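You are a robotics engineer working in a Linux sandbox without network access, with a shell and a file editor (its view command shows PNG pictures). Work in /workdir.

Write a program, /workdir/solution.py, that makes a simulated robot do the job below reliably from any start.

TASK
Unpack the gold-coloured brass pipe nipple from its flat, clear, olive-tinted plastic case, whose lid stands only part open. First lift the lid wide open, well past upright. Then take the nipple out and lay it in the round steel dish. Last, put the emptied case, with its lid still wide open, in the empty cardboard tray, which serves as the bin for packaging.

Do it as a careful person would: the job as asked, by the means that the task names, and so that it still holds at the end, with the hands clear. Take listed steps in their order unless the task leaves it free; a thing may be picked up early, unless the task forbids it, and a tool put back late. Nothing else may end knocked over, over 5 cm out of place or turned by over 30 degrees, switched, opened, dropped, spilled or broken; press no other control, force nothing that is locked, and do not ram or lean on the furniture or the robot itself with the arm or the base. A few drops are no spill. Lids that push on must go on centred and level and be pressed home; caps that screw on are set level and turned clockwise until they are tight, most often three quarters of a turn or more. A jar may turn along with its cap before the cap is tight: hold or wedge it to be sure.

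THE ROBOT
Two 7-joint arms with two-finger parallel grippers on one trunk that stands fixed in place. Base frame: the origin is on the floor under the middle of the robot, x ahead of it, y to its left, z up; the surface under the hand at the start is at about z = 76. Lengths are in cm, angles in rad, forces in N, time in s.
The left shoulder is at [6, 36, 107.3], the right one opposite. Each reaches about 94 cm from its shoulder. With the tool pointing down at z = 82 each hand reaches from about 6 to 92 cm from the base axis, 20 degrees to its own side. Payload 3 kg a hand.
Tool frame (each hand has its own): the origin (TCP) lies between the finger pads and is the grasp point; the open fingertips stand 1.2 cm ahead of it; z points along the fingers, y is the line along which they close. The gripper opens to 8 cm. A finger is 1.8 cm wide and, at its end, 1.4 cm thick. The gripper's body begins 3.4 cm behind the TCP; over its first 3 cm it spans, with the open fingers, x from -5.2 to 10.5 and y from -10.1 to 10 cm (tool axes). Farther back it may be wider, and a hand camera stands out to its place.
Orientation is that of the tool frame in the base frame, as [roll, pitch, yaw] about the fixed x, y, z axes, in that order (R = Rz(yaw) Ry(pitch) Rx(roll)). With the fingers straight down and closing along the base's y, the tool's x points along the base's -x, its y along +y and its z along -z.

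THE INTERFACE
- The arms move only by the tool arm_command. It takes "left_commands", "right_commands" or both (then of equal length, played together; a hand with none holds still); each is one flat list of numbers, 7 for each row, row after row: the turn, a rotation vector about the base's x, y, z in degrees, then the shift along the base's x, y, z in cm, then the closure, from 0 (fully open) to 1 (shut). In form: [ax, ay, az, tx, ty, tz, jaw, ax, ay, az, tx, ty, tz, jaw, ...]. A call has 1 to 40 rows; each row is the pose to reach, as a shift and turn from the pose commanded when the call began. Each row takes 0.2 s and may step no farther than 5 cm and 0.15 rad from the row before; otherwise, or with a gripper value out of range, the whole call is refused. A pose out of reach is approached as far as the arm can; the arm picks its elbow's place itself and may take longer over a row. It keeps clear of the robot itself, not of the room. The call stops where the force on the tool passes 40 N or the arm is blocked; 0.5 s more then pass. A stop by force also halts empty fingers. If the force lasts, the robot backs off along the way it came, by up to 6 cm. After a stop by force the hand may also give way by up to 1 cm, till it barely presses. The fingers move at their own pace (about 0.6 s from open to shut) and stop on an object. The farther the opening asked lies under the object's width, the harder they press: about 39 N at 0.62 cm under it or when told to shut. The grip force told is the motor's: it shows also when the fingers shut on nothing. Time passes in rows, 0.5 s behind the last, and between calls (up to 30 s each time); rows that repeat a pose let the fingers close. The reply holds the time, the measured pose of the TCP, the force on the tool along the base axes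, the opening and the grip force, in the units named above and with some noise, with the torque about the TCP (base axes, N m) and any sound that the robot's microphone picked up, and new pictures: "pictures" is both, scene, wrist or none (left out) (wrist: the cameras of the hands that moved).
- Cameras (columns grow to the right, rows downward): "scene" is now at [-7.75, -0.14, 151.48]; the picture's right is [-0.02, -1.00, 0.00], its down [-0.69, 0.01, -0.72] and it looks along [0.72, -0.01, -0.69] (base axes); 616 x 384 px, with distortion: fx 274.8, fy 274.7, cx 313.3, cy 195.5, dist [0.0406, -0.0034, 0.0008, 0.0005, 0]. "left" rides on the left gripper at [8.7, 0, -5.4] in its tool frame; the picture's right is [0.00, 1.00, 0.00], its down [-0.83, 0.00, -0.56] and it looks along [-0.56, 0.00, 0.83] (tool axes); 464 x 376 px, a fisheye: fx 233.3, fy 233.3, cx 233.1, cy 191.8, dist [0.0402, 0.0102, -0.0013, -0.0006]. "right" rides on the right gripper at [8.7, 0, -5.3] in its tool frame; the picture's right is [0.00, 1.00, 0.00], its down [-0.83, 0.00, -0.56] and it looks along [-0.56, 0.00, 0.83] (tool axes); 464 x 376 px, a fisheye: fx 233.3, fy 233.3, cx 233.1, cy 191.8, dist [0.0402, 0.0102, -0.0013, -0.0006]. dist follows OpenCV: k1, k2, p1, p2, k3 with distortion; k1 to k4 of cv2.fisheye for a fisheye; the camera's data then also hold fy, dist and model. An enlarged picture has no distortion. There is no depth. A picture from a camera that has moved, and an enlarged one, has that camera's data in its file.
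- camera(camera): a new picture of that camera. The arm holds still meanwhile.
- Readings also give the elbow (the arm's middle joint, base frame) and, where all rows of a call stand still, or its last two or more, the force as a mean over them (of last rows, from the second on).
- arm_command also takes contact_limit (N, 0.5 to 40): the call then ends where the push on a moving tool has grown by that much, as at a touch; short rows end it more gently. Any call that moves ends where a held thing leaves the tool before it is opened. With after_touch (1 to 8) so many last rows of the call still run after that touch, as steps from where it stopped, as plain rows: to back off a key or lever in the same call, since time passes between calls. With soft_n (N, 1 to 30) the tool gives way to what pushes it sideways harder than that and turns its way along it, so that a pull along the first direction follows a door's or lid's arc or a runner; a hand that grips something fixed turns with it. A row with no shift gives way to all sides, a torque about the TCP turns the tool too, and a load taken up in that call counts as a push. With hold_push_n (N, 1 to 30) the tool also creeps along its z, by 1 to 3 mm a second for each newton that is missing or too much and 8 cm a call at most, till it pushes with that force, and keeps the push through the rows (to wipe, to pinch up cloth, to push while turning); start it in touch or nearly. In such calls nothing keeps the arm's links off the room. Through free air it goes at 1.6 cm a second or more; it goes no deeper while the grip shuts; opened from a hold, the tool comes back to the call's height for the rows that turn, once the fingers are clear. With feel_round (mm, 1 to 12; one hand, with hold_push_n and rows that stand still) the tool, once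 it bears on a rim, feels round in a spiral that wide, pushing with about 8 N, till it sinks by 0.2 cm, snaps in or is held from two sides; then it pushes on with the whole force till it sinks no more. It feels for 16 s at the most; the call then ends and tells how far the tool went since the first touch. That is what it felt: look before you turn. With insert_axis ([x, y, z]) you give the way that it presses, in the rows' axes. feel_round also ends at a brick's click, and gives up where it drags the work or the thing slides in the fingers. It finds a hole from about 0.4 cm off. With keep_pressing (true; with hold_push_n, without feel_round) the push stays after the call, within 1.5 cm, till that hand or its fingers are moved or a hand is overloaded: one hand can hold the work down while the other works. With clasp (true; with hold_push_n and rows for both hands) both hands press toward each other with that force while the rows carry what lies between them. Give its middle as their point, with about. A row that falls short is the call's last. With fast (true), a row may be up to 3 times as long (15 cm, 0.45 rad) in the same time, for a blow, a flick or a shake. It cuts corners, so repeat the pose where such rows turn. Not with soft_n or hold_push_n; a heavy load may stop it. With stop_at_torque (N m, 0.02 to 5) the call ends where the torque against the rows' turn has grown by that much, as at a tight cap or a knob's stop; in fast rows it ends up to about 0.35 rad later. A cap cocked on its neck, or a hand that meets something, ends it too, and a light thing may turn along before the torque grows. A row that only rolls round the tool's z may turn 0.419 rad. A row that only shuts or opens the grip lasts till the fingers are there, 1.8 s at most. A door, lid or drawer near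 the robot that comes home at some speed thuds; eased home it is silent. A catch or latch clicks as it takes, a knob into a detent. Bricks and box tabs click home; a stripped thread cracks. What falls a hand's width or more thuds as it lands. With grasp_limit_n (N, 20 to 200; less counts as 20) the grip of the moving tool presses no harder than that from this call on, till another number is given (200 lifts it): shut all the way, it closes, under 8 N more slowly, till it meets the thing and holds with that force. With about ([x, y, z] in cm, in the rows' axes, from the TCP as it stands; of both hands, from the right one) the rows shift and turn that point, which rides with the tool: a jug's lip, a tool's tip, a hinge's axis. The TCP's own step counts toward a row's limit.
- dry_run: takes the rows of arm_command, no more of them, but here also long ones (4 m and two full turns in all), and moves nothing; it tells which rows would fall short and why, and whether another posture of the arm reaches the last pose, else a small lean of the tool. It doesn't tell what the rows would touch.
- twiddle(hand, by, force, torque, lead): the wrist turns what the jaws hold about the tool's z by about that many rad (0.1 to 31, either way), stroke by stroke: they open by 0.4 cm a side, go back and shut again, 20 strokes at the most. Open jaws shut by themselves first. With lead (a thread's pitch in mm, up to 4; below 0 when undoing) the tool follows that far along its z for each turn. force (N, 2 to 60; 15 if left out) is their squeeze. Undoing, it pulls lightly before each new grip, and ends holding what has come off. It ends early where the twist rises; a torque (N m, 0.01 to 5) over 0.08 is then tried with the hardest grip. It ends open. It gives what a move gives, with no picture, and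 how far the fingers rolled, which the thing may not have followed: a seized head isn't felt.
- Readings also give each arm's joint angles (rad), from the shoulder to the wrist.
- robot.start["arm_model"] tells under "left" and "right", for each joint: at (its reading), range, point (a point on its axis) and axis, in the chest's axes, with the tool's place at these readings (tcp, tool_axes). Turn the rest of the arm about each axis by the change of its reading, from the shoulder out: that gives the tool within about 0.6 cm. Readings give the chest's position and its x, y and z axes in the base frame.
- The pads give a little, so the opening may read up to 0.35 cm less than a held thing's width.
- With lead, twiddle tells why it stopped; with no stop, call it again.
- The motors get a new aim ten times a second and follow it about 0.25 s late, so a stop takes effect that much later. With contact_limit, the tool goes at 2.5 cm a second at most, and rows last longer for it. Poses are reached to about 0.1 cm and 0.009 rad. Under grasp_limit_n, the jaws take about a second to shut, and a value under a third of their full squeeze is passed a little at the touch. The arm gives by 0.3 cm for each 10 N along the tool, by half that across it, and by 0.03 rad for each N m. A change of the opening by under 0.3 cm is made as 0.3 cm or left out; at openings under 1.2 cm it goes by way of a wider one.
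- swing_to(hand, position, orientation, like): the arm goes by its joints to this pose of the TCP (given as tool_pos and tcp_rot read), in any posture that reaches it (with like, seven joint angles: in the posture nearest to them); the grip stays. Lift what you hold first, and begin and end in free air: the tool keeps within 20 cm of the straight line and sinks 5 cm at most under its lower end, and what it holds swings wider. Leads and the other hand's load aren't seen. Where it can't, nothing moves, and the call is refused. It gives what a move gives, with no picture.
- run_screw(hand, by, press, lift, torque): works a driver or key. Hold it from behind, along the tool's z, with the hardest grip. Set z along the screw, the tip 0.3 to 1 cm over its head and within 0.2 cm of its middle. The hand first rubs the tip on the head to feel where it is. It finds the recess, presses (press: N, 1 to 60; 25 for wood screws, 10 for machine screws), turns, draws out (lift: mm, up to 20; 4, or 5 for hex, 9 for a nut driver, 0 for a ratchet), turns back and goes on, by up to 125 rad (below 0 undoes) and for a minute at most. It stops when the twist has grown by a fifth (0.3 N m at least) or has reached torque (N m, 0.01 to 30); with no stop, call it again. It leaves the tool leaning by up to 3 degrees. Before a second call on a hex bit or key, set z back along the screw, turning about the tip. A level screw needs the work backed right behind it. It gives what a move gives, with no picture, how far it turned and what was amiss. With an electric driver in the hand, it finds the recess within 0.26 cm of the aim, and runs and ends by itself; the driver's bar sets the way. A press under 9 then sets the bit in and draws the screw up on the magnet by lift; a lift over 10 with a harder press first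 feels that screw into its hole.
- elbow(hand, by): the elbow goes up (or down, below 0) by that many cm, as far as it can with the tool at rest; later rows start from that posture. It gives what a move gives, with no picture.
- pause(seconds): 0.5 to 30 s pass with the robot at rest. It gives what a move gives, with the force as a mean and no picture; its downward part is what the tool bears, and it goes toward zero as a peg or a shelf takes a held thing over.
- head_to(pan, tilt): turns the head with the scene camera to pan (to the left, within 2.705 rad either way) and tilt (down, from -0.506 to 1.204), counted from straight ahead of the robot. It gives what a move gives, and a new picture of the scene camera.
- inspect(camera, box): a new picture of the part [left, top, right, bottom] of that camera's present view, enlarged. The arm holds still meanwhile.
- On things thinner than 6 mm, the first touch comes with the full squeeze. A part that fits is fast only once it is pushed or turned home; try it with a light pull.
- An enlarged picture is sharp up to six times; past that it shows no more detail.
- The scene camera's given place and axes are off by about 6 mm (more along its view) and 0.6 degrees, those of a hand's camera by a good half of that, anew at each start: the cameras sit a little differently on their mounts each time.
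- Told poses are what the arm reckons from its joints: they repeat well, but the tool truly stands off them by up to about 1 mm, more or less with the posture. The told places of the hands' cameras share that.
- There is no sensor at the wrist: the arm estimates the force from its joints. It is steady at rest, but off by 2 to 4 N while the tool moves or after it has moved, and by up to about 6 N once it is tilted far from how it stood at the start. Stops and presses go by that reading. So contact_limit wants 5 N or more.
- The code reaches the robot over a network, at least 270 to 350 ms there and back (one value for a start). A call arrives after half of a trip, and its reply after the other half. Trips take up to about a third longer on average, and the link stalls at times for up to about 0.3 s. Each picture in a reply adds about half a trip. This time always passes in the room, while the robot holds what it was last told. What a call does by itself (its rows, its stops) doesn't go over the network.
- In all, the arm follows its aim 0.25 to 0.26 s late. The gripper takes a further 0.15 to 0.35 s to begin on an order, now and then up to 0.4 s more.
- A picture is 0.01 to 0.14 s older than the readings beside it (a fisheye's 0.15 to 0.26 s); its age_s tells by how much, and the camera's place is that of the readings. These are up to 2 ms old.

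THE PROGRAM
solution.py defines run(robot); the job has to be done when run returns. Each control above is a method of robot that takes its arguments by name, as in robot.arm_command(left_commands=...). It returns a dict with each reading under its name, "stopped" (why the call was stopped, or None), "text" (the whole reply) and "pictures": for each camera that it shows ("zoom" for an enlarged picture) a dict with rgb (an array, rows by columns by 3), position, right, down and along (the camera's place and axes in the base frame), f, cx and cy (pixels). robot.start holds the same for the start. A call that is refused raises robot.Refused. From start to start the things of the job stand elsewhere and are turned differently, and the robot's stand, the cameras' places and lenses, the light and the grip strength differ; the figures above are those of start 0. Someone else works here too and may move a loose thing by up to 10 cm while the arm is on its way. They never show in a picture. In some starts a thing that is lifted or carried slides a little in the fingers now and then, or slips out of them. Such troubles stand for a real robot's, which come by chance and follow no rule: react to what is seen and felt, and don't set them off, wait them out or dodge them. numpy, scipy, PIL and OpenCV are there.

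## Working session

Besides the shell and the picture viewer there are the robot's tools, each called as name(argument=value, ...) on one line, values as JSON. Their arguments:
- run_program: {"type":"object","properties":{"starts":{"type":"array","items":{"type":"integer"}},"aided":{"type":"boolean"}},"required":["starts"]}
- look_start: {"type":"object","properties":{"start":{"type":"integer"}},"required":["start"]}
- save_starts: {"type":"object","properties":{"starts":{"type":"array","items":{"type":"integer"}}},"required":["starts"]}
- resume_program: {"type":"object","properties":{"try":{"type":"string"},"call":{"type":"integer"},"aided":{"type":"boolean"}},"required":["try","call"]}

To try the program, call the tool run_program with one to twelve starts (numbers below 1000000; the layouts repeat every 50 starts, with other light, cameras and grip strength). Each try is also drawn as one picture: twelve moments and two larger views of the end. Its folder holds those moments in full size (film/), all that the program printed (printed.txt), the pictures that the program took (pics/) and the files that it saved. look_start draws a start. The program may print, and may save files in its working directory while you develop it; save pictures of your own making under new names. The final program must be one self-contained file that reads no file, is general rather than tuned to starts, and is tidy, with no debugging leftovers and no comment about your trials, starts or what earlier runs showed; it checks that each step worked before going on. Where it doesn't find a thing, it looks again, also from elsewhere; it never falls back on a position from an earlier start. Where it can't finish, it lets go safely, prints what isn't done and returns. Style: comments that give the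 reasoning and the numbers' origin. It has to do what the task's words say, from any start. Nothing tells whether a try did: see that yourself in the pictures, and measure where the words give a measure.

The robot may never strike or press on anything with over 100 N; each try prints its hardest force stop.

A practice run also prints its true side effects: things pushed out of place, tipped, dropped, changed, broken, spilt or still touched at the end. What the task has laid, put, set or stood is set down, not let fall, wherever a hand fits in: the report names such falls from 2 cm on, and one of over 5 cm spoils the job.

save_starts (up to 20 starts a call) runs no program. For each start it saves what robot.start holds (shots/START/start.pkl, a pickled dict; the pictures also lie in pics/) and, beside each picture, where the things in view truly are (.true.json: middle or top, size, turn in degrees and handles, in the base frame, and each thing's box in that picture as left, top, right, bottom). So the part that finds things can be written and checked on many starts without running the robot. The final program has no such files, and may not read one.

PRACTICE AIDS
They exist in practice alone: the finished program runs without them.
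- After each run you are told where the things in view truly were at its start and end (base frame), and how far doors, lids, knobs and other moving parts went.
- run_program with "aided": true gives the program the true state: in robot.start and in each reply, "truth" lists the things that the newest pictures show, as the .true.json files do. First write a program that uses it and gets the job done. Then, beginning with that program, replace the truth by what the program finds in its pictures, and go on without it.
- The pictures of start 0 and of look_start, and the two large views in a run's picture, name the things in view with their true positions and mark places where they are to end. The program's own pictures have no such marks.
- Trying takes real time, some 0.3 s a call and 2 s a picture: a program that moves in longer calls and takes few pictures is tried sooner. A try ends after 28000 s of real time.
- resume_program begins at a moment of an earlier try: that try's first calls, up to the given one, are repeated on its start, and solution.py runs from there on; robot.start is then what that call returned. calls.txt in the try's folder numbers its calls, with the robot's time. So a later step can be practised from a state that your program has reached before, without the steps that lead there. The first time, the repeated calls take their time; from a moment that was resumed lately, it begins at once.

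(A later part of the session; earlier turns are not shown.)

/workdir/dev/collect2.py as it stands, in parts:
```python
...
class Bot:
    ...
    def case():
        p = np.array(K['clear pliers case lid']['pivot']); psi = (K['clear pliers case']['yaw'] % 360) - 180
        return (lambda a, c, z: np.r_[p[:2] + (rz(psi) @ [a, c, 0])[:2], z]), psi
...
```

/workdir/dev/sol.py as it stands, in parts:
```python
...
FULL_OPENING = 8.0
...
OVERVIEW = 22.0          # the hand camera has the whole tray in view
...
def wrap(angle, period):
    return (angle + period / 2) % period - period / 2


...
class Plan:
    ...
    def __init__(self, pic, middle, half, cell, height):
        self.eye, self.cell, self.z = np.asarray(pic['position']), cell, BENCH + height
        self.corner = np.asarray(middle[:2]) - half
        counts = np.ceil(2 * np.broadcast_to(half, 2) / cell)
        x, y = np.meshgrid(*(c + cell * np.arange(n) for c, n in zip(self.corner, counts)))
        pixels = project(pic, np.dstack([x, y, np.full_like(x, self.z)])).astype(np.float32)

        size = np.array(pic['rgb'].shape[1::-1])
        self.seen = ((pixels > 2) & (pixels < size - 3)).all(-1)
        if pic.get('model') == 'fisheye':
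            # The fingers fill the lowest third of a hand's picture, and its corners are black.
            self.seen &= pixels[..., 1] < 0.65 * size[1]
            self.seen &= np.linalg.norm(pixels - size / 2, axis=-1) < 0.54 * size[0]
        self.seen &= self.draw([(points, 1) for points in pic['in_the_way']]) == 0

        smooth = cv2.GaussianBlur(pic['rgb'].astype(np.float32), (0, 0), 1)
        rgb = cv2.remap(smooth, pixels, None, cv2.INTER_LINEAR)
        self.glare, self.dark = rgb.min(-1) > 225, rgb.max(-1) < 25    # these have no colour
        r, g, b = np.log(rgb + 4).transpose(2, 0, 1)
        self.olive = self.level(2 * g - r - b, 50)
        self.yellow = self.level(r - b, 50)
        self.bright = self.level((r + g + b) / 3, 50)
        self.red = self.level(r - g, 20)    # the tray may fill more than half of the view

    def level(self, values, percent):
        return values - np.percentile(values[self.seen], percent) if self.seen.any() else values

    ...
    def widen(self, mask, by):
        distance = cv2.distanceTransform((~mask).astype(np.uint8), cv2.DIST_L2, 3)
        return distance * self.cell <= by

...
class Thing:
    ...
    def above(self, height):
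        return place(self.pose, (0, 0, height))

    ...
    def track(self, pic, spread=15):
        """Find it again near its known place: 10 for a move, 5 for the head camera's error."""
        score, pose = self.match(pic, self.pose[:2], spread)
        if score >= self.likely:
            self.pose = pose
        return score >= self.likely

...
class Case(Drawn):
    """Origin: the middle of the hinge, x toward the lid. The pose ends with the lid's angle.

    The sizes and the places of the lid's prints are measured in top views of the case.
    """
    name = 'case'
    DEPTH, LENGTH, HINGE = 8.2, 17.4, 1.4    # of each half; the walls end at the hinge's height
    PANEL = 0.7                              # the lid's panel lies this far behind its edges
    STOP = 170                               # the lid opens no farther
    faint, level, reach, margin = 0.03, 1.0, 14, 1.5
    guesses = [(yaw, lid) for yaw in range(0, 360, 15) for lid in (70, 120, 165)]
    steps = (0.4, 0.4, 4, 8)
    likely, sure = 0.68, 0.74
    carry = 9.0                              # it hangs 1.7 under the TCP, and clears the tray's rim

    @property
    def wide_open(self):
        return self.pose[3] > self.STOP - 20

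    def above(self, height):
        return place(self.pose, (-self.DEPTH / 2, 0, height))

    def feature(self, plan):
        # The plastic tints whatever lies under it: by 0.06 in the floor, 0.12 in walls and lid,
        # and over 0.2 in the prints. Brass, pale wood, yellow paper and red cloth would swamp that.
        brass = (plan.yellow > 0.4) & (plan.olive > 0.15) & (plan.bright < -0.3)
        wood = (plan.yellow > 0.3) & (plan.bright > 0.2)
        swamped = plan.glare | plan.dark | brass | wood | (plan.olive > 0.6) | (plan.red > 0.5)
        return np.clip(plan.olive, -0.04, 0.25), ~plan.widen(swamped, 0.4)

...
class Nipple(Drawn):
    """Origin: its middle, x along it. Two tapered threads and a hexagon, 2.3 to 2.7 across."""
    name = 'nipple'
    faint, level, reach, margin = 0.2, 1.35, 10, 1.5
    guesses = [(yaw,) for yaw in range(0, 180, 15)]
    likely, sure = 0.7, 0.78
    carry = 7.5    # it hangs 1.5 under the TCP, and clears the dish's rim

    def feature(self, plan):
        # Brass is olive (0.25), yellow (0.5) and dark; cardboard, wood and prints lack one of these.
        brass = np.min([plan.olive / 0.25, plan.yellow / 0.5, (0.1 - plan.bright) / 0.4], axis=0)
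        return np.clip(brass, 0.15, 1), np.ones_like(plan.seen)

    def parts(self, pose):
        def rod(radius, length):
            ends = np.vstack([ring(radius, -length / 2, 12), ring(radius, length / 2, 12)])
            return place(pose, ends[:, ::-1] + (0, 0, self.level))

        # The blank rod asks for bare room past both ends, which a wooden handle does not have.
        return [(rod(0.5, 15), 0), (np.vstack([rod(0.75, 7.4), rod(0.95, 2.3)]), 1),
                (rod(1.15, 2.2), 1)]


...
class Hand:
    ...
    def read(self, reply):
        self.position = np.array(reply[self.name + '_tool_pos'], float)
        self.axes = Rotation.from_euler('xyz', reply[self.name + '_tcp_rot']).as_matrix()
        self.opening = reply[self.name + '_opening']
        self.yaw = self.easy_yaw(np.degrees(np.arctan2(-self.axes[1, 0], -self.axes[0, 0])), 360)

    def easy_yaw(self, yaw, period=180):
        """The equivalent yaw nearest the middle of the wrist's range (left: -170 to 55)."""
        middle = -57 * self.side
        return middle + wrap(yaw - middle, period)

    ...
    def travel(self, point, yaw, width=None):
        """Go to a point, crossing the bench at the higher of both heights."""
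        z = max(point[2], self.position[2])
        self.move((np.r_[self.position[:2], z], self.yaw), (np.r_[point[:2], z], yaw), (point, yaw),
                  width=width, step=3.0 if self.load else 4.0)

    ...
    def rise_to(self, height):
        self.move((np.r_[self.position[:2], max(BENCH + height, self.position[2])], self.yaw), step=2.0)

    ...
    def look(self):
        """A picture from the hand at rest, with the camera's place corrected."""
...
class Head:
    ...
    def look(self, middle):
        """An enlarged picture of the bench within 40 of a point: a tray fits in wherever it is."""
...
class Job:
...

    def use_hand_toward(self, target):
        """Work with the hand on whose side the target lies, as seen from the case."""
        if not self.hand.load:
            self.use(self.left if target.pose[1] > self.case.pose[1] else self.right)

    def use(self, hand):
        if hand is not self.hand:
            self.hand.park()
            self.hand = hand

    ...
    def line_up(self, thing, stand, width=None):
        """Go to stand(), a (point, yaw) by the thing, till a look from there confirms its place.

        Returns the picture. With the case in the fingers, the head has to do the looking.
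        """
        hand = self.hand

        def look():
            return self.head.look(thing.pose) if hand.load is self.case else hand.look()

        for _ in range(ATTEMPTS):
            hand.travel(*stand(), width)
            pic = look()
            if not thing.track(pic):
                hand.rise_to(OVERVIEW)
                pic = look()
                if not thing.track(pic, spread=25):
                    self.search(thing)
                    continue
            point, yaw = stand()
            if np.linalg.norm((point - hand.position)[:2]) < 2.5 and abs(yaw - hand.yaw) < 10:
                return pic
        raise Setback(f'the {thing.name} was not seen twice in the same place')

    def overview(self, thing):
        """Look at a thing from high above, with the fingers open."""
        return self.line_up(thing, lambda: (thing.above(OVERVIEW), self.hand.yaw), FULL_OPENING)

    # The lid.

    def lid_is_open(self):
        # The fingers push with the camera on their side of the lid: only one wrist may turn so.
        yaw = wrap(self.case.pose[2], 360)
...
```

View /workdir/dev/out.png

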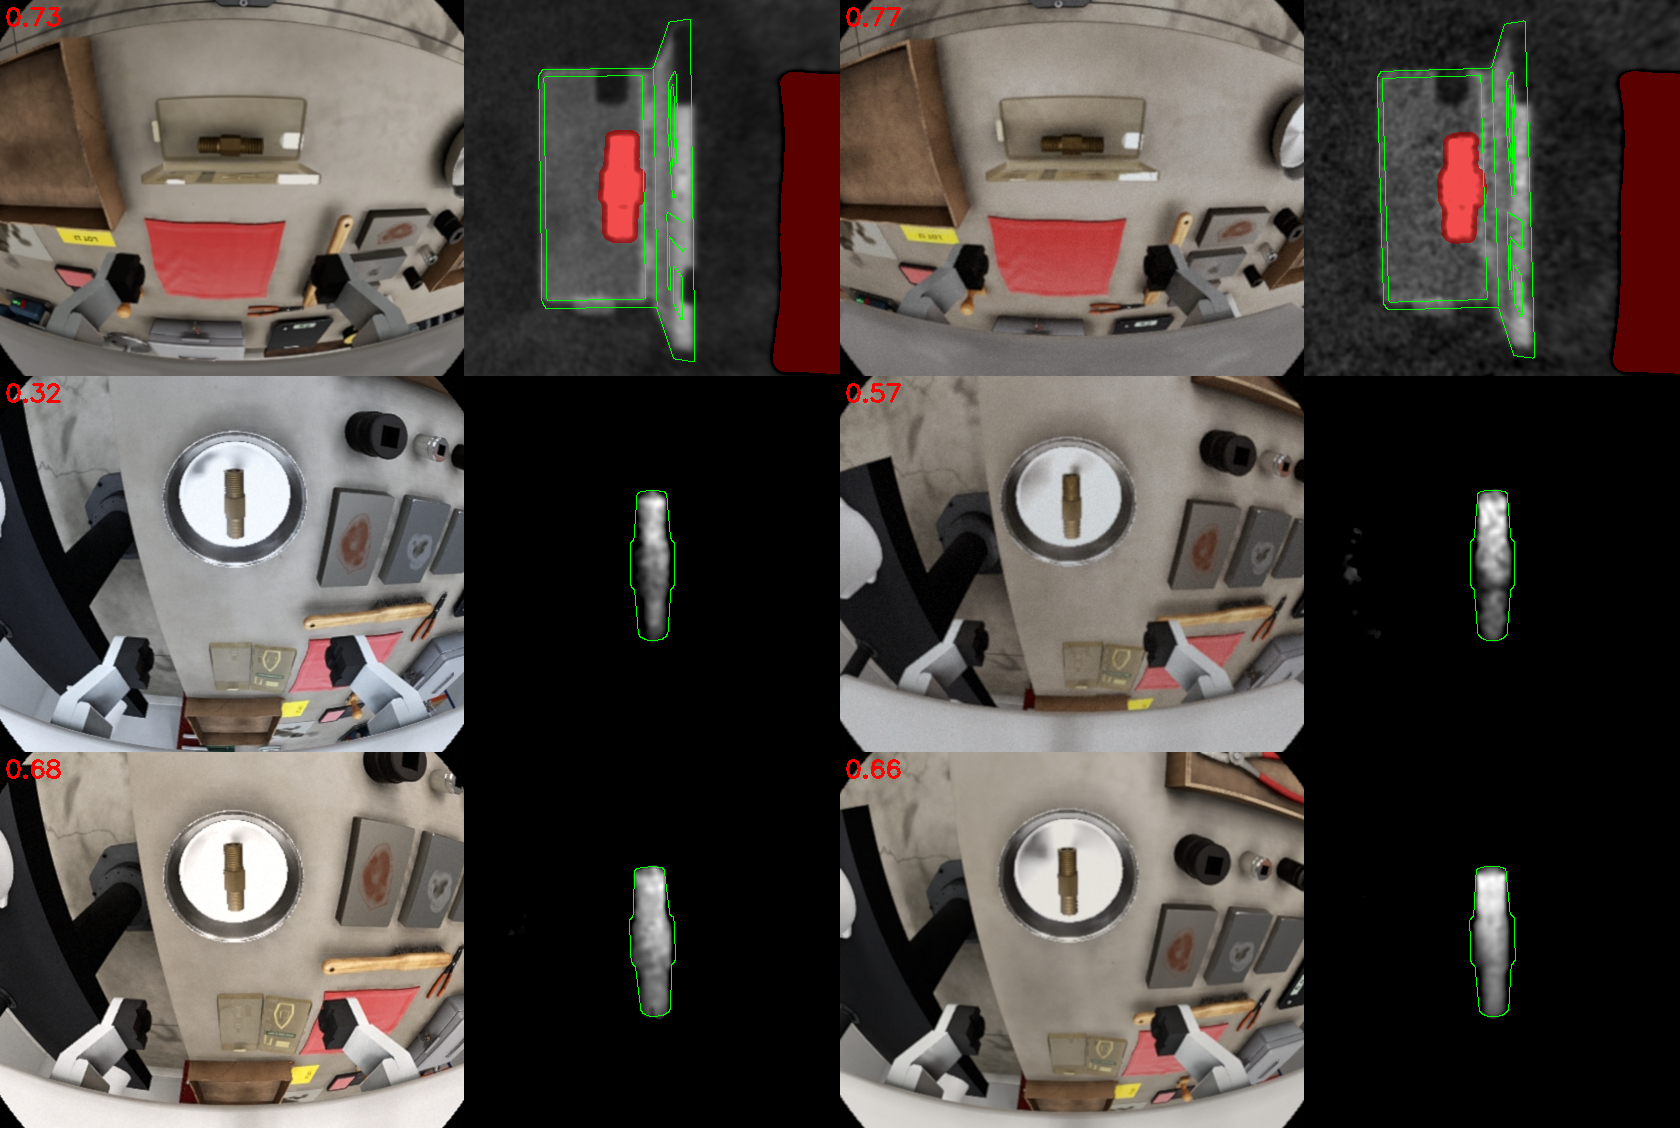

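```bash
cd /workdir && cat > dev/alt.py <<'EOF'
from sol import *
class N1(Nipple):
    faint=0.05
class N2(Nipple):
    faint=0.08
    def feature(self, plan):
        brass = np.min([plan.olive / 0.18, plan.yellow / 0.5, (0.1-plan.bright)/0.4],0)
        return np.clip(brass, 0.2, 1), np.ones_like(plan.seen)
class N3(Nipple):
    faint=0.12
    def feature(self, plan):
        brass = np.min([plan.olive / 0.15, (plan.yellow-0.15) / 0.25, (0.1-plan.bright)/0.4],0)
        return np.clip(brass, 0.2, 1), np.ones_like(plan.seen)
class N4(Nipple):
    faint=0.12
    def feature(self, plan):
        # cardboard: olive 0.04, yellow 0.5; washed brass: olive .05-.13, yellow .28-.38; plastic: olive .12, yellow .2
        brass = np.min([(plan.olive-0.1*plan.yellow) / 0.1, (plan.yellow-0.15) / 0.25, (0.1-plan.bright)/0.4],0)
        return np.clip(brass, 0.1, 1), np.ones_like(plan.seen)
EOF
export OMP_NUM_THREADS=1; for n in N1 N2 N3 N4; do echo $n; python dev/t_look.py nipple '01*' alt:$n; done
```

```text
N1
head      true n7 min [0.9  0.9  0.92] (012_start27:nipple:4) med 0.93 err mean [ 1.    1.08 -2.84] sd [1.04 0.89 0.67]
          false max [0.68 0.7  0.71] at [70. 63.  8.] (012_start50:nipple:4)
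z22       true n51 min [0.47 0.48 0.59] (011_start17:nipple:5) med 0.91 err mean [ 1.13 -1.98  4.32] sd [ 3.43  5.05 25.4 ]
          false max [0.76 0.76 0.77] at [ 48.   8. 165.] (011_start16:nipple:2)
z8        true n19 min [0.88 0.91 0.92] (011_start24:nipple:1) med 0.95 err mean [ 0.01  0.21 -0.41] sd [0.07 0.09 0.44]
          false max [0.49 0.5  0.51] at [47. -0. 89.] (012_start27:nipple:1)
  off 011_start17:nipple:2 [  0.6   11.41 -14.39 -78.9 ]
  off 011_start17:nipple:3 [  0.48   9.05 -16.23 -12.91]
  off 011_start17:nipple:5 [  0.47  12.31 -13.87  78.79]
  off 012_start17:nipple:2 [  0.59  12.27 -14.41  81.86]
  off 012_start17:nipple:3 [  0.6   12.28 -14.61  81.86]
  off 012_start50:nipple:3 [  0.6    0.61 -20.37  88.33]
N2
head      true n7 min [0.89 0.89 0.9 ] (012_start2:nipple:4) med 0.90 err mean [ 1.01  1.08 -2.83] sd [1.04 0.9  0.86]
          false max [0.64 0.67 0.7 ] at [70. 63.  8.] (012_start50:nipple:4)
z22       true n51 min [0.37 0.41 0.44] (011_start17:nipple:5) med 0.93 err mean [ 0.64 -1.14 -0.45] sd [2.55 3.9  1.19]
          false max [0.74 0.77 0.78] at [ 70.  57. 177.] (012_start26:nipple:7)
z8        true n19 min [0.87 0.9  0.92] (011_start24:nipple:1) med 0.96 err mean [ 0.01  0.2  -0.45] sd [0.08 0.07 0.44]
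          false max [0.34 0.35 0.38] at [42.  9. 89.] (012_start24:nipple:1)
  off 011_start17:nipple:2 [  0.44  10.77 -16.49  -4.64]
  off 011_start17:nipple:5 [  0.37  10.9  -16.61  -3.82]
  off 012_start17:nipple:2 [  0.53  10.73 -17.1   -0.28]
N3
head      true n7 min [0.88 0.88 0.89] (012_start2:nipple:4) med 0.89 err mean [ 1.02  1.08 -2.75] sd [1.05 0.9  1.02]
          false max [0.67 0.69 0.7 ] at [71. 63.  7.] (012_start50:nipple:4)
z22       true n51 min [0.39 0.4  0.5 ] (012_start17:nipple:3) med 0.94 err mean [ 0.01 -0.14 -0.03] sd [0.15 0.12 1.1 ]
          false max [0.66 0.71 0.76] at [70. 58.  6.] (012_start27:nipple:7)
z8        true n19 min [0.86 0.9  0.92] (011_start24:nipple:1) med 0.96 err mean [ 0.01  0.21 -0.48] sd [0.08 0.07 0.43]
          false max [0.   0.01 0.03] at [ 54.  -2. 144.] (011_start19:nipple:1)
N4
head      true n7 min [0.89 0.89 0.9 ] (012_start26:nipple:4) med 0.90 err mean [ 1.03  1.09 -2.55] sd [1.05 0.9  0.85]
          false max [0.71 0.71 0.72] at [70. 63.  8.] (012_start50:nipple:4)
z22       true n51 min [0.   0.4  0.52] (012_start17:nipple:2) med 0.94 err mean [ 0.22 -0.47  0.31] sd [1.54 2.2  4.02]
          false max [0.72 0.73 0.75] at [ 70.  58. 188.] (012_start27:nipple:7)
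z8        true n19 min [0.87 0.91 0.92] (011_start24:nipple:1) med 0.96 err mean [ 0.01  0.21 -0.49] sd [0.08 0.07 0.42]
          false max [0.   0.   0.15] at [46.  9. 88.] (012_start2:nipple:1)
  off 012_start17:nipple:2 [  0.    11.07 -16.03  27.83]
```

```bash
cd /workdir && python - <<'EOF'
s=open('dev/sol.py').read()
def rep(a,b,n=1):
    global s
    assert s.count(a)==n,(a,s.count(a))
    s=s.replace(a,b)
rep("faint, level, reach, margin = 0.03, 1.0, 14, 1.5","faint, level, reach, margin = 0.02, 1.0, 14, 1.5")
rep("faint, level, reach, margin = 0.2, 1.35, 10, 1.5","faint, level, reach, margin = 0.12, 1.35, 10, 1.5")
rep("""        # Brass is olive (0.25), yellow (0.5) and dark; cardboard, wood and prints lack one of these.
        brass = np.min([plan.olive / 0.25, plan.yellow / 0.5, (0.1 - plan.bright) / 0.4], axis=0)
        return np.clip(brass, 0.15, 1), np.ones_like(plan.seen)
""","""        # Brass is olive (0.1 to 0.3), yellow (0.3 to 0.7) and darker than the bench (by 0.4 or
        # more). Cardboard, wood, yellow plastic and the case each fail one of these.
        brass = np.min([plan.olive / 0.15, (0.7 - plan.olive) / 0.2, (plan.yellow - 0.15) / 0.25,
                        (0.1 - plan.bright) / 0.4], axis=0)
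        return np.clip(brass, 0.2, 1), np.ones_like(plan.seen)
""")
rep('''    def use_hand_toward(self, target):
        """Work with the hand on whose side the target lies, as seen from the case."""
        if not self.hand.load:
            self.use(self.left if target.pose[1] > self.case.pose[1] else self.right)
''','''    def use_hand_for(self, target):
        """Work with the hand on whose side the way from the case to the target mostly lies."""
        self.use(self.left if self.case.pose[1] + target.pose[1] > 0 else self.right)
''')
rep("use_hand_toward","use_hand_for",3)
rep("""            hand.travel(*stand(), width)
            pic = look()
            if not thing.track(pic):
                hand.rise_to(OVERVIEW)
                pic = look()
""","""            point, yaw = stand()
            hand.travel(point, yaw, width)
            pic = look()
            if not thing.track(pic):
                # Higher up more is in view, and from another side the lamps are mirrored elsewhere.
                hand.travel(thing.above(OVERVIEW), yaw if hand.load else hand.easy_yaw(yaw + 90))
                pic = look()
""")
rep("""            point, yaw = stand()
            if np.linalg.norm((point - hand.position)[:2]) < 2.5 and abs(yaw - hand.yaw) < 10:
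""","""            new_point, new_yaw = stand()
            if np.linalg.norm(new_point - point) < 2.5 and abs(wrap(new_yaw - yaw, 90)) < 10:
""")
rep('''        """Look at a thing from high above, with the fingers open."""
        return self.line_up(thing, lambda: (thing.above(OVERVIEW), self.hand.yaw), FULL_OPENING)
''','''        """Look at a thing from high above, with the fingers open."""
        def stand():    # the tray fits into the picture only lengthways
            yaw = self.hand.easy_yaw(thing.pose[2]) if thing is self.tray else self.hand.yaw
            return thing.above(OVERVIEW), yaw

        return self.line_up(thing, stand, FULL_OPENING)
''')
open('dev/sol.py','w').write(s)
EOF
export OMP_NUM_THREADS=1; python dev/t_look.py nipple '01*'; python dev/t_look.py tray '01*';  python dev/t_look.py case '012*'; cat dev/sol.py dev/debug_tail.py > solution.py
```

```text
head      true n7 min [0.88 0.88 0.89] (012_start2:nipple:4) med 0.89 err mean [ 1.02  1.08 -2.75] sd [1.05 0.9  1.02]
          false max [0.53 0.56 0.59] at [ 56. -48.  20.] (012_start2:nipple:6)
z22       true n51 min [0.39 0.4  0.5 ] (012_start17:nipple:3) med 0.94 err mean [ 0.01 -0.14 -0.03] sd [0.15 0.12 1.1 ]
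          false max [0.62 0.63 0.66] at [ 63. -19.  83.] (011_start23:nipple:0)
z8        true n19 min [0.86 0.9  0.92] (011_start24:nipple:1) med 0.96 err mean [ 0.01  0.21 -0.47] sd [0.08 0.07 0.43]
          false max [0.   0.01 0.03] at [ 54.  -2. 144.] (011_start19:nipple:1)
head      true n55 min [0.91 0.91 0.92] (011_start22:tray:5) med 0.96 err mean [-0.26  0.28  0.01] sd [0.8  0.75 0.41]
          false max [0.78 0.79 0.82] at [72. 62. 92.] (011_start16:tray:0)
z22       true n34 min [0.74 0.76 0.77] (012_start29:tray:6) med 0.89 err mean [-0.16 -0.17 -0.18] sd [0.27 0.59 0.42]
          false max [0.14 0.19 0.22] at [79. -5. 64.] (012_start50:tray:6)
  off 012_start29:tray:6 [ 0.74 -0.21  1.78  0.01]
  off 012_start50:tray:6 [ 0.76 -0.29 -1.69 -0.06]
head      true n8 min [0.87 0.87 0.87] (012_start29:case:1) med 0.87 err mean [ 0.54  0.32  1.1  -2.34] sd [0.99 0.47 0.49 0.82]
          false max [0.58 0.66 0.68] at [31. 59.  2. 82.] (012_start50:case:0)
z14       true n8 min [0.88 0.89 0.89] (012_start24:case:8) med 0.89 err mean [ 0.09 -0.21  0.74 11.31] sd [0.14 0.16 0.4  4.63]
          false max [0.27 0.34 0.35] at [ 33.  -5. 129. 184.] (012_start28:case:8)
z14 shut  true n6 min [0.91 0.91 0.91] (012_start17:case:4) med 0.91 err mean [ 0.22 -0.2   0.82  1.45] sd [0.09 0.04 0.24 0.29]
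          false max [0.31 0.33 0.41] at [ 41.  22.  56. 178.] (012_start50:case:4)
z16 shut  true n2 min [0.89 0.92] (012_start2:case:4) med 0.91 err mean [ 0.19 -0.14  0.97  1.37] sd [0.04 0.04 0.2  0.14]
          false max [0.17 0.39] at [ 41. -12.  98. 117.] (012_start2:case:4)
z22       true n21 min [0.83 0.84 0.86] (012_start29:case:9) med 0.90 err mean [ 0.04 -0.12  0.55 11.01] sd [0.18 0.12 0.31 3.07]
          false max [0.53 0.6  0.64] at [ 69.  13. 271. 112.] (012_start28:case:5)
z22 shut  true n8 min [0.73 0.77 0.83] (012_start27:case:3) med 0.86 err mean [ 0.27 -0.17  0.55 -2.63] sd [0.1  0.09 0.54 0.49]
          false max [0.66 0.67 0.71] at [ 70.  23. 269. 110.] (012_start17:case:3)
z8        true n8 min [0.84 0.86 0.87] (012_start2:case:6) med 0.87 err mean [ 0.25 -0.    0.97 12.87] sd [0.04 0.08 0.16 5.02]
          false max [0.1  0.11 0.18] at [ 60.   2.  93. 123.] (012_start17:case:6)
```

```bash
cd /workdir && cat > dev/alt.py <<'EOF'
from sol import *
class C1(Case):
    def feature(self, plan):
        brass = (plan.yellow > 0.4) & (plan.olive > 0.15) & (plan.bright < -0.3)
        pale = (plan.bright > 0.2) & ((plan.yellow > 0.3)|(plan.olive<0.05))
        swamped = plan.glare | plan.dark | brass | pale | (plan.red > 0.5) | (plan.olive>0.6)
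        return np.clip(plan.olive, -0.04, 0.25), ~plan.widen(swamped, 0.4)
class C2(Case):
    def feature(self, plan):
        wood = (plan.yellow > 0.3) & (plan.red > 0.1) & (plan.olive > 0.1) & (abs(plan.bright) > 0.0)
        pale = (plan.bright > 0.2) & (plan.olive<0.05)
        swamped = plan.glare | plan.dark | wood | pale | (plan.red > 0.5) | (plan.olive>0.6)
        return np.clip(plan.olive, -0.04, 0.25), ~plan.widen(swamped, 0.4)
EOF
export OMP_NUM_THREADS=1; for c in C1 C2; do echo $c; python dev/t_look.py case '012*' alt:$c; done
```

```text
C1
head      true n8 min [0.43 0.48 0.75] (012_start2:case:1) med 0.79 err mean [  3.63   4.5  -46.65 -22.31] sd [  7.1    7.46 108.94  39.01]
          false max [0.56 0.58 0.61] at [ 63. -48.  95.  15.] (012_start2:case:2)
z14       true n8 min [0.89 0.92 0.92] (012_start24:case:8) med 0.92 err mean [ 0.25 -0.19  0.48 13.8 ] sd [ 0.16  0.15  0.36 10.88]
          false max [0.19 0.2  0.21] at [ 40. -16. 221.  68.] (012_start50:case:8)
z14 shut  true n6 min [0.89 0.9  0.9 ] (012_start50:case:4) med 0.91 err mean [ 0.23 -0.15  0.41  1.67] sd [0.08 0.04 0.28 0.3 ]
          false max [0.23 0.34 0.36] at [ 44. -20.  89. 158.] (012_start50:case:4)
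z16 shut  true n2 min [0.88 0.92] (012_start2:case:4) med 0.90 err mean [ 0.21 -0.1   0.64  1.24] sd [0.05 0.02 0.13 0.28]
          false max [0.16 0.39] at [ 41. -12.  98. 117.] (012_start2:case:4)
z22       true n21 min [0.86 0.86 0.89] (012_start29:case:9) med 0.91 err mean [ 0.07 -0.08  0.39 12.28] sd [0.19 0.11 0.38 7.25]
          false max [0.54 0.6  0.69] at [ 69.  23. 272. 110.] (012_start17:case:5)
z22 shut  true n8 min [0.84 0.85 0.86] (012_start2:case:3) med 0.87 err mean [ 0.28 -0.12  0.18 -2.4 ] sd [0.11 0.07 0.17 0.52]
          false max [0.6  0.66 0.69] at [ 70.  23. 269. 110.] (012_start17:case:3)
z8        true n8 min [0.81 0.88 0.88] (012_start24:case:6) med 0.88 err mean [ 0.25  0.09  0.79 12.82] sd [0.05 0.1  0.34 5.92]
          false max [0.1  0.11 0.18] at [ 60.   2.  93. 123.] (012_start17:case:6)
C2
head      true n8 min [0.37 0.45 0.8 ] (012_start2:case:1) med 0.86 err mean [  3.62   4.56 -22.49  70.77] sd [ 6.33  7.72 39.04 84.19]
          false max [0.59 0.59 0.61] at [65. 47. 79. 67.] (012_start29:case:0)
z14       true n8 min [0.89 0.92 0.92] (012_start24:case:8) med 0.92 err mean [ 0.25 -0.19  0.48 13.8 ] sd [ 0.16  0.15  0.36 10.88]
          false max [0.19 0.2  0.21] at [ 40. -16. 221.  68.] (012_start50:case:8)
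z14 shut  true n6 min [0.89 0.89 0.9 ] (012_start50:case:4) med 0.90 err mean [ 0.24 -0.13  0.38  1.28] sd [0.09 0.04 0.28 0.25]
          false max [0.23 0.34 0.36] at [ 44. -20.  89. 158.] (012_start50:case:4)
z16 shut  true n2 min [0.87 0.91] (012_start2:case:4) med 0.89 err mean [ 0.2  -0.07  0.59  1.07] sd [0.04 0.03 0.07 0.17]
          false max [0.16 0.39] at [ 41. -12.  98. 117.] (012_start2:case:4)
z22       true n21 min [0.86 0.86 0.89] (012_start29:case:9) med 0.91 err mean [ 0.07 -0.09  0.44 11.33] sd [0.2  0.11 0.38 6.05]
          false max [0.46 0.47 0.51] at [ 66. -22.  -0. 179.] (012_start17:case:5)
z22 shut  true n8 min [0.84 0.85 0.86] (012_start2:case:3) med 0.87 err mean [ 0.27 -0.1   0.2  -2.39] sd [0.1  0.05 0.22 0.4 ]
          false max [0.48 0.63 0.64] at [ 70.  23. 268. 115.] (012_start17:case:3)
z8        true n8 min [0.82 0.88 0.88] (012_start24:case:6) med 0.88 err mean [ 0.25  0.09  0.82 13.48] sd [0.04 0.09 0.33 6.43]
          false max [0.1  0.11 0.18] at [ 60.   2.  93. 123.] (012_start17:case:6)
```

```bash
cd /workdir && cat > dev/alt.py <<'EOF'
from sol import *
class C3(Case):
    def feature(self, plan):
        wood = (plan.yellow > 0.3) & (plan.red > 0.1) & (plan.olive > 0.1)
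        shine = (plan.bright - cv2.blur(plan.bright,(int(8/plan.cell),)*2) > 0.3) & (plan.olive<0.05)
        swamped = plan.glare | plan.dark | wood | shine | (plan.red > 0.5) | (plan.olive>0.6)
        return np.clip(plan.olive, -0.04, 0.25), ~plan.widen(swamped, 0.4)
class C4(Case):
    def feature(self, plan):
        wood = (plan.yellow > 0.3) & (plan.red > 0.1) & (plan.olive > 0.1)
        shine = (plan.bright > np.percentile(plan.bright[plan.seen],90)+0.15) & (plan.olive<0.05) if plan.seen.any() else plan.glare
        swamped = plan.glare | plan.dark | wood | shine | (plan.red > 0.5) | (plan.olive>0.6)
        return np.clip(plan.olive, -0.04, 0.25), ~plan.widen(swamped, 0.4)
EOF
export OMP_NUM_THREADS=1; for c in C3 C4; do echo $c; python dev/t_look.py case '01*' alt:$c; done
```

```text
C3
head      true n19 min [0.86 0.87 0.88] (010_start15:case:1) med 0.89 err mean [ 0.32  0.26  0.9  -2.34] sd [0.88 0.72 0.55 0.74]
          false max [0.69 0.7  0.8 ] at [ 24.  57. 185.  65.] (010_start15:case:0)
z12 shut  true n11 min [0.66 0.67 0.68] (011_start25:case:4) med 0.71 err mean [ 0.16 -0.21  0.7  54.  ] sd [ 0.12  0.09  0.54 58.02]
          false max [0.56 0.56 0.64] at [ 46. -10. 282. 185.] (011_start23:case:4)
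z14       true n18 min [0.89 0.89 0.9 ] (011_start20:case:8) med 0.91 err mean [ 0.18 -0.26  1.01 15.29] sd [0.12 0.11 0.36 7.54]
          false max [0.31 0.31 0.34] at [ 43.   1. 163. 127.] (011_start20:case:8)
z14 shut  true n6 min [0.9  0.92 0.92] (012_start17:case:4) med 0.92 err mean [ 0.22 -0.16  0.8   1.28] sd [0.09 0.04 0.23 0.27]
          false max [0.34 0.39 0.42] at [ 43. -19. 279.  96.] (012_start29:case:4)
z16 shut  true n2 min [0.89 0.93] (012_start2:case:4) med 0.91 err mean [ 0.18 -0.09  0.91  1.18] sd [0.02 0.05 0.07 0.12]
          false max [0.26 0.42] at [ 44. -10. 274.  62.] (012_start2:case:4)
z22       true n52 min [0.84 0.84 0.85] (011_start20:case:9) med 0.91 err mean [ 0.01 -0.13  0.34 10.88] sd [0.16 0.12 0.49 6.59]
          false max [0.66 0.68 0.7 ] at [ 41. -21. 269.  69.] (010_start15:case:7)
z22 shut  true n19 min [0.83 0.83 0.84] (011_start22:case:3) med 0.86 err mean [ 0.29 -0.18  0.51 -2.56] sd [0.15 0.11 0.28 0.68]
          false max [0.63 0.66 0.66] at [ 42.  22.  65. 171.] (010_start15:case:3)
z8        true n19 min [0.71 0.72 0.72] (012_start26:case:6) med 0.76 err mean [0.2  0.17 0.48 9.82] sd [0.08 0.1  0.39 4.54]
          false max [0.07 0.13 0.18] at [ 65.   8.  73. 177.] (012_start17:case:6)
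C4
head      true n19 min [0.86 0.87 0.88] (010_start15:case:1) med 0.89 err mean [ 0.33  0.27  0.87 -2.5 ] sd [0.87 0.73 0.52 0.74]
          false max [0.66 0.67 0.68] at [31. 59.  2. 82.] (012_start50:case:0)
z12 shut  true n11 min [0.71 0.71 0.72] (011_start16:case:4) med 0.74 err mean [ 0.16 -0.19  0.98 42.08] sd [ 0.12  0.09  0.32 55.25]
          false max [0.48 0.52 0.68] at [ 44. -10. 270.  61.] (011_start23:case:4)
z14       true n18 min [0.88 0.88 0.88] (011_start20:case:8) med 0.89 err mean [ 0.06 -0.22  0.7  18.38] sd [0.12 0.11 0.34 9.68]
          false max [0.35 0.38 0.46] at [ 30.  -1.  15. 218.] (011_start16:case:8)
z14 shut  true n6 min [0.9  0.91 0.91] (012_start17:case:4) med 0.91 err mean [ 0.23 -0.18  0.88  1.01] sd [0.1  0.04 0.31 0.29]
          false max [0.3  0.31 0.43] at [ 41.  22.  55. 186.] (012_start50:case:4)
z16 shut  true n2 min [0.88 0.92] (012_start2:case:4) med 0.90 err mean [ 0.19 -0.11  1.14  1.02] sd [0.04 0.05 0.19 0.1 ]
          false max [0.17 0.39] at [ 41. -12.  98. 117.] (012_start2:case:4)
z22       true n52 min [0.84 0.85 0.86] (011_start20:case:9) med 0.91 err mean [-0.01 -0.12  0.39 11.82] sd [0.14 0.12 0.43 5.51]
          false max [0.58 0.58 0.68] at [ 29. -44.  73. 154.] (012_start50:case:9)
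z22 shut  true n19 min [0.83 0.83 0.84] (011_start22:case:3) med 0.86 err mean [ 0.28 -0.19  0.44 -2.51] sd [0.14 0.11 0.28 0.57]
          false max [0.56 0.6  0.63] at [65. 23. 85. 58.] (012_start17:case:3)
z8        true n19 min [0.83 0.86 0.86] (011_start24:case:6) med 0.88 err mean [ 0.24  0.03  1.07 13.07] sd [0.08 0.13 0.21 8.66]
          false max [0.15 0.18 0.23] at [ 63.  -0. 282.  42.] (011_start17:case:6)
```

```bash
cd /workdir && python - <<'EOF'
s=open('dev/sol.py').read()
def rep(a,b,n=1):
    global s
    assert s.count(a)==n,(a,s.count(a))
    s=s.replace(a,b)
rep("""        self.glare, self.dark = rgb.min(-1) > 225, rgb.max(-1) < 25    # these have no colour
""","""        self.white, self.dark = rgb.min(-1) > 225, rgb.max(-1) < 25    # these have no colour
""")
rep("""        # and over 0.2 in the prints. Brass, pale wood, yellow paper and red cloth would swamp that.
        brass = (plan.yellow > 0.4) & (plan.olive > 0.15) & (plan.bright < -0.3)
        wood = (plan.yellow > 0.3) & (plan.bright > 0.2)
        swamped = plan.glare | plan.dark | brass | wood | (plan.olive > 0.6) | (plan.red > 0.5)
""","""        # and over 0.2 in the prints. Mirrored lamps and strong colours would swamp that.
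        lamps = plan.white | (plan.level(plan.bright, 90) > 0.15) & (plan.olive < 0.05)
        brass_or_wood = (plan.yellow > 0.3) & (plan.red > 0.1) & (plan.olive > 0.1)
        swamped = lamps | plan.dark | brass_or_wood | (plan.olive > 0.6) | (plan.red > 0.5)
""")
rep("likely, sure = 0.68, 0.74\n","likely, sure = 0.7, 0.75\n")
open('dev/sol.py','w').write(s)
EOF
cat dev/sol.py dev/debug_tail.py > solution.py; python -c "import solution"
```

```text
(no output)
```

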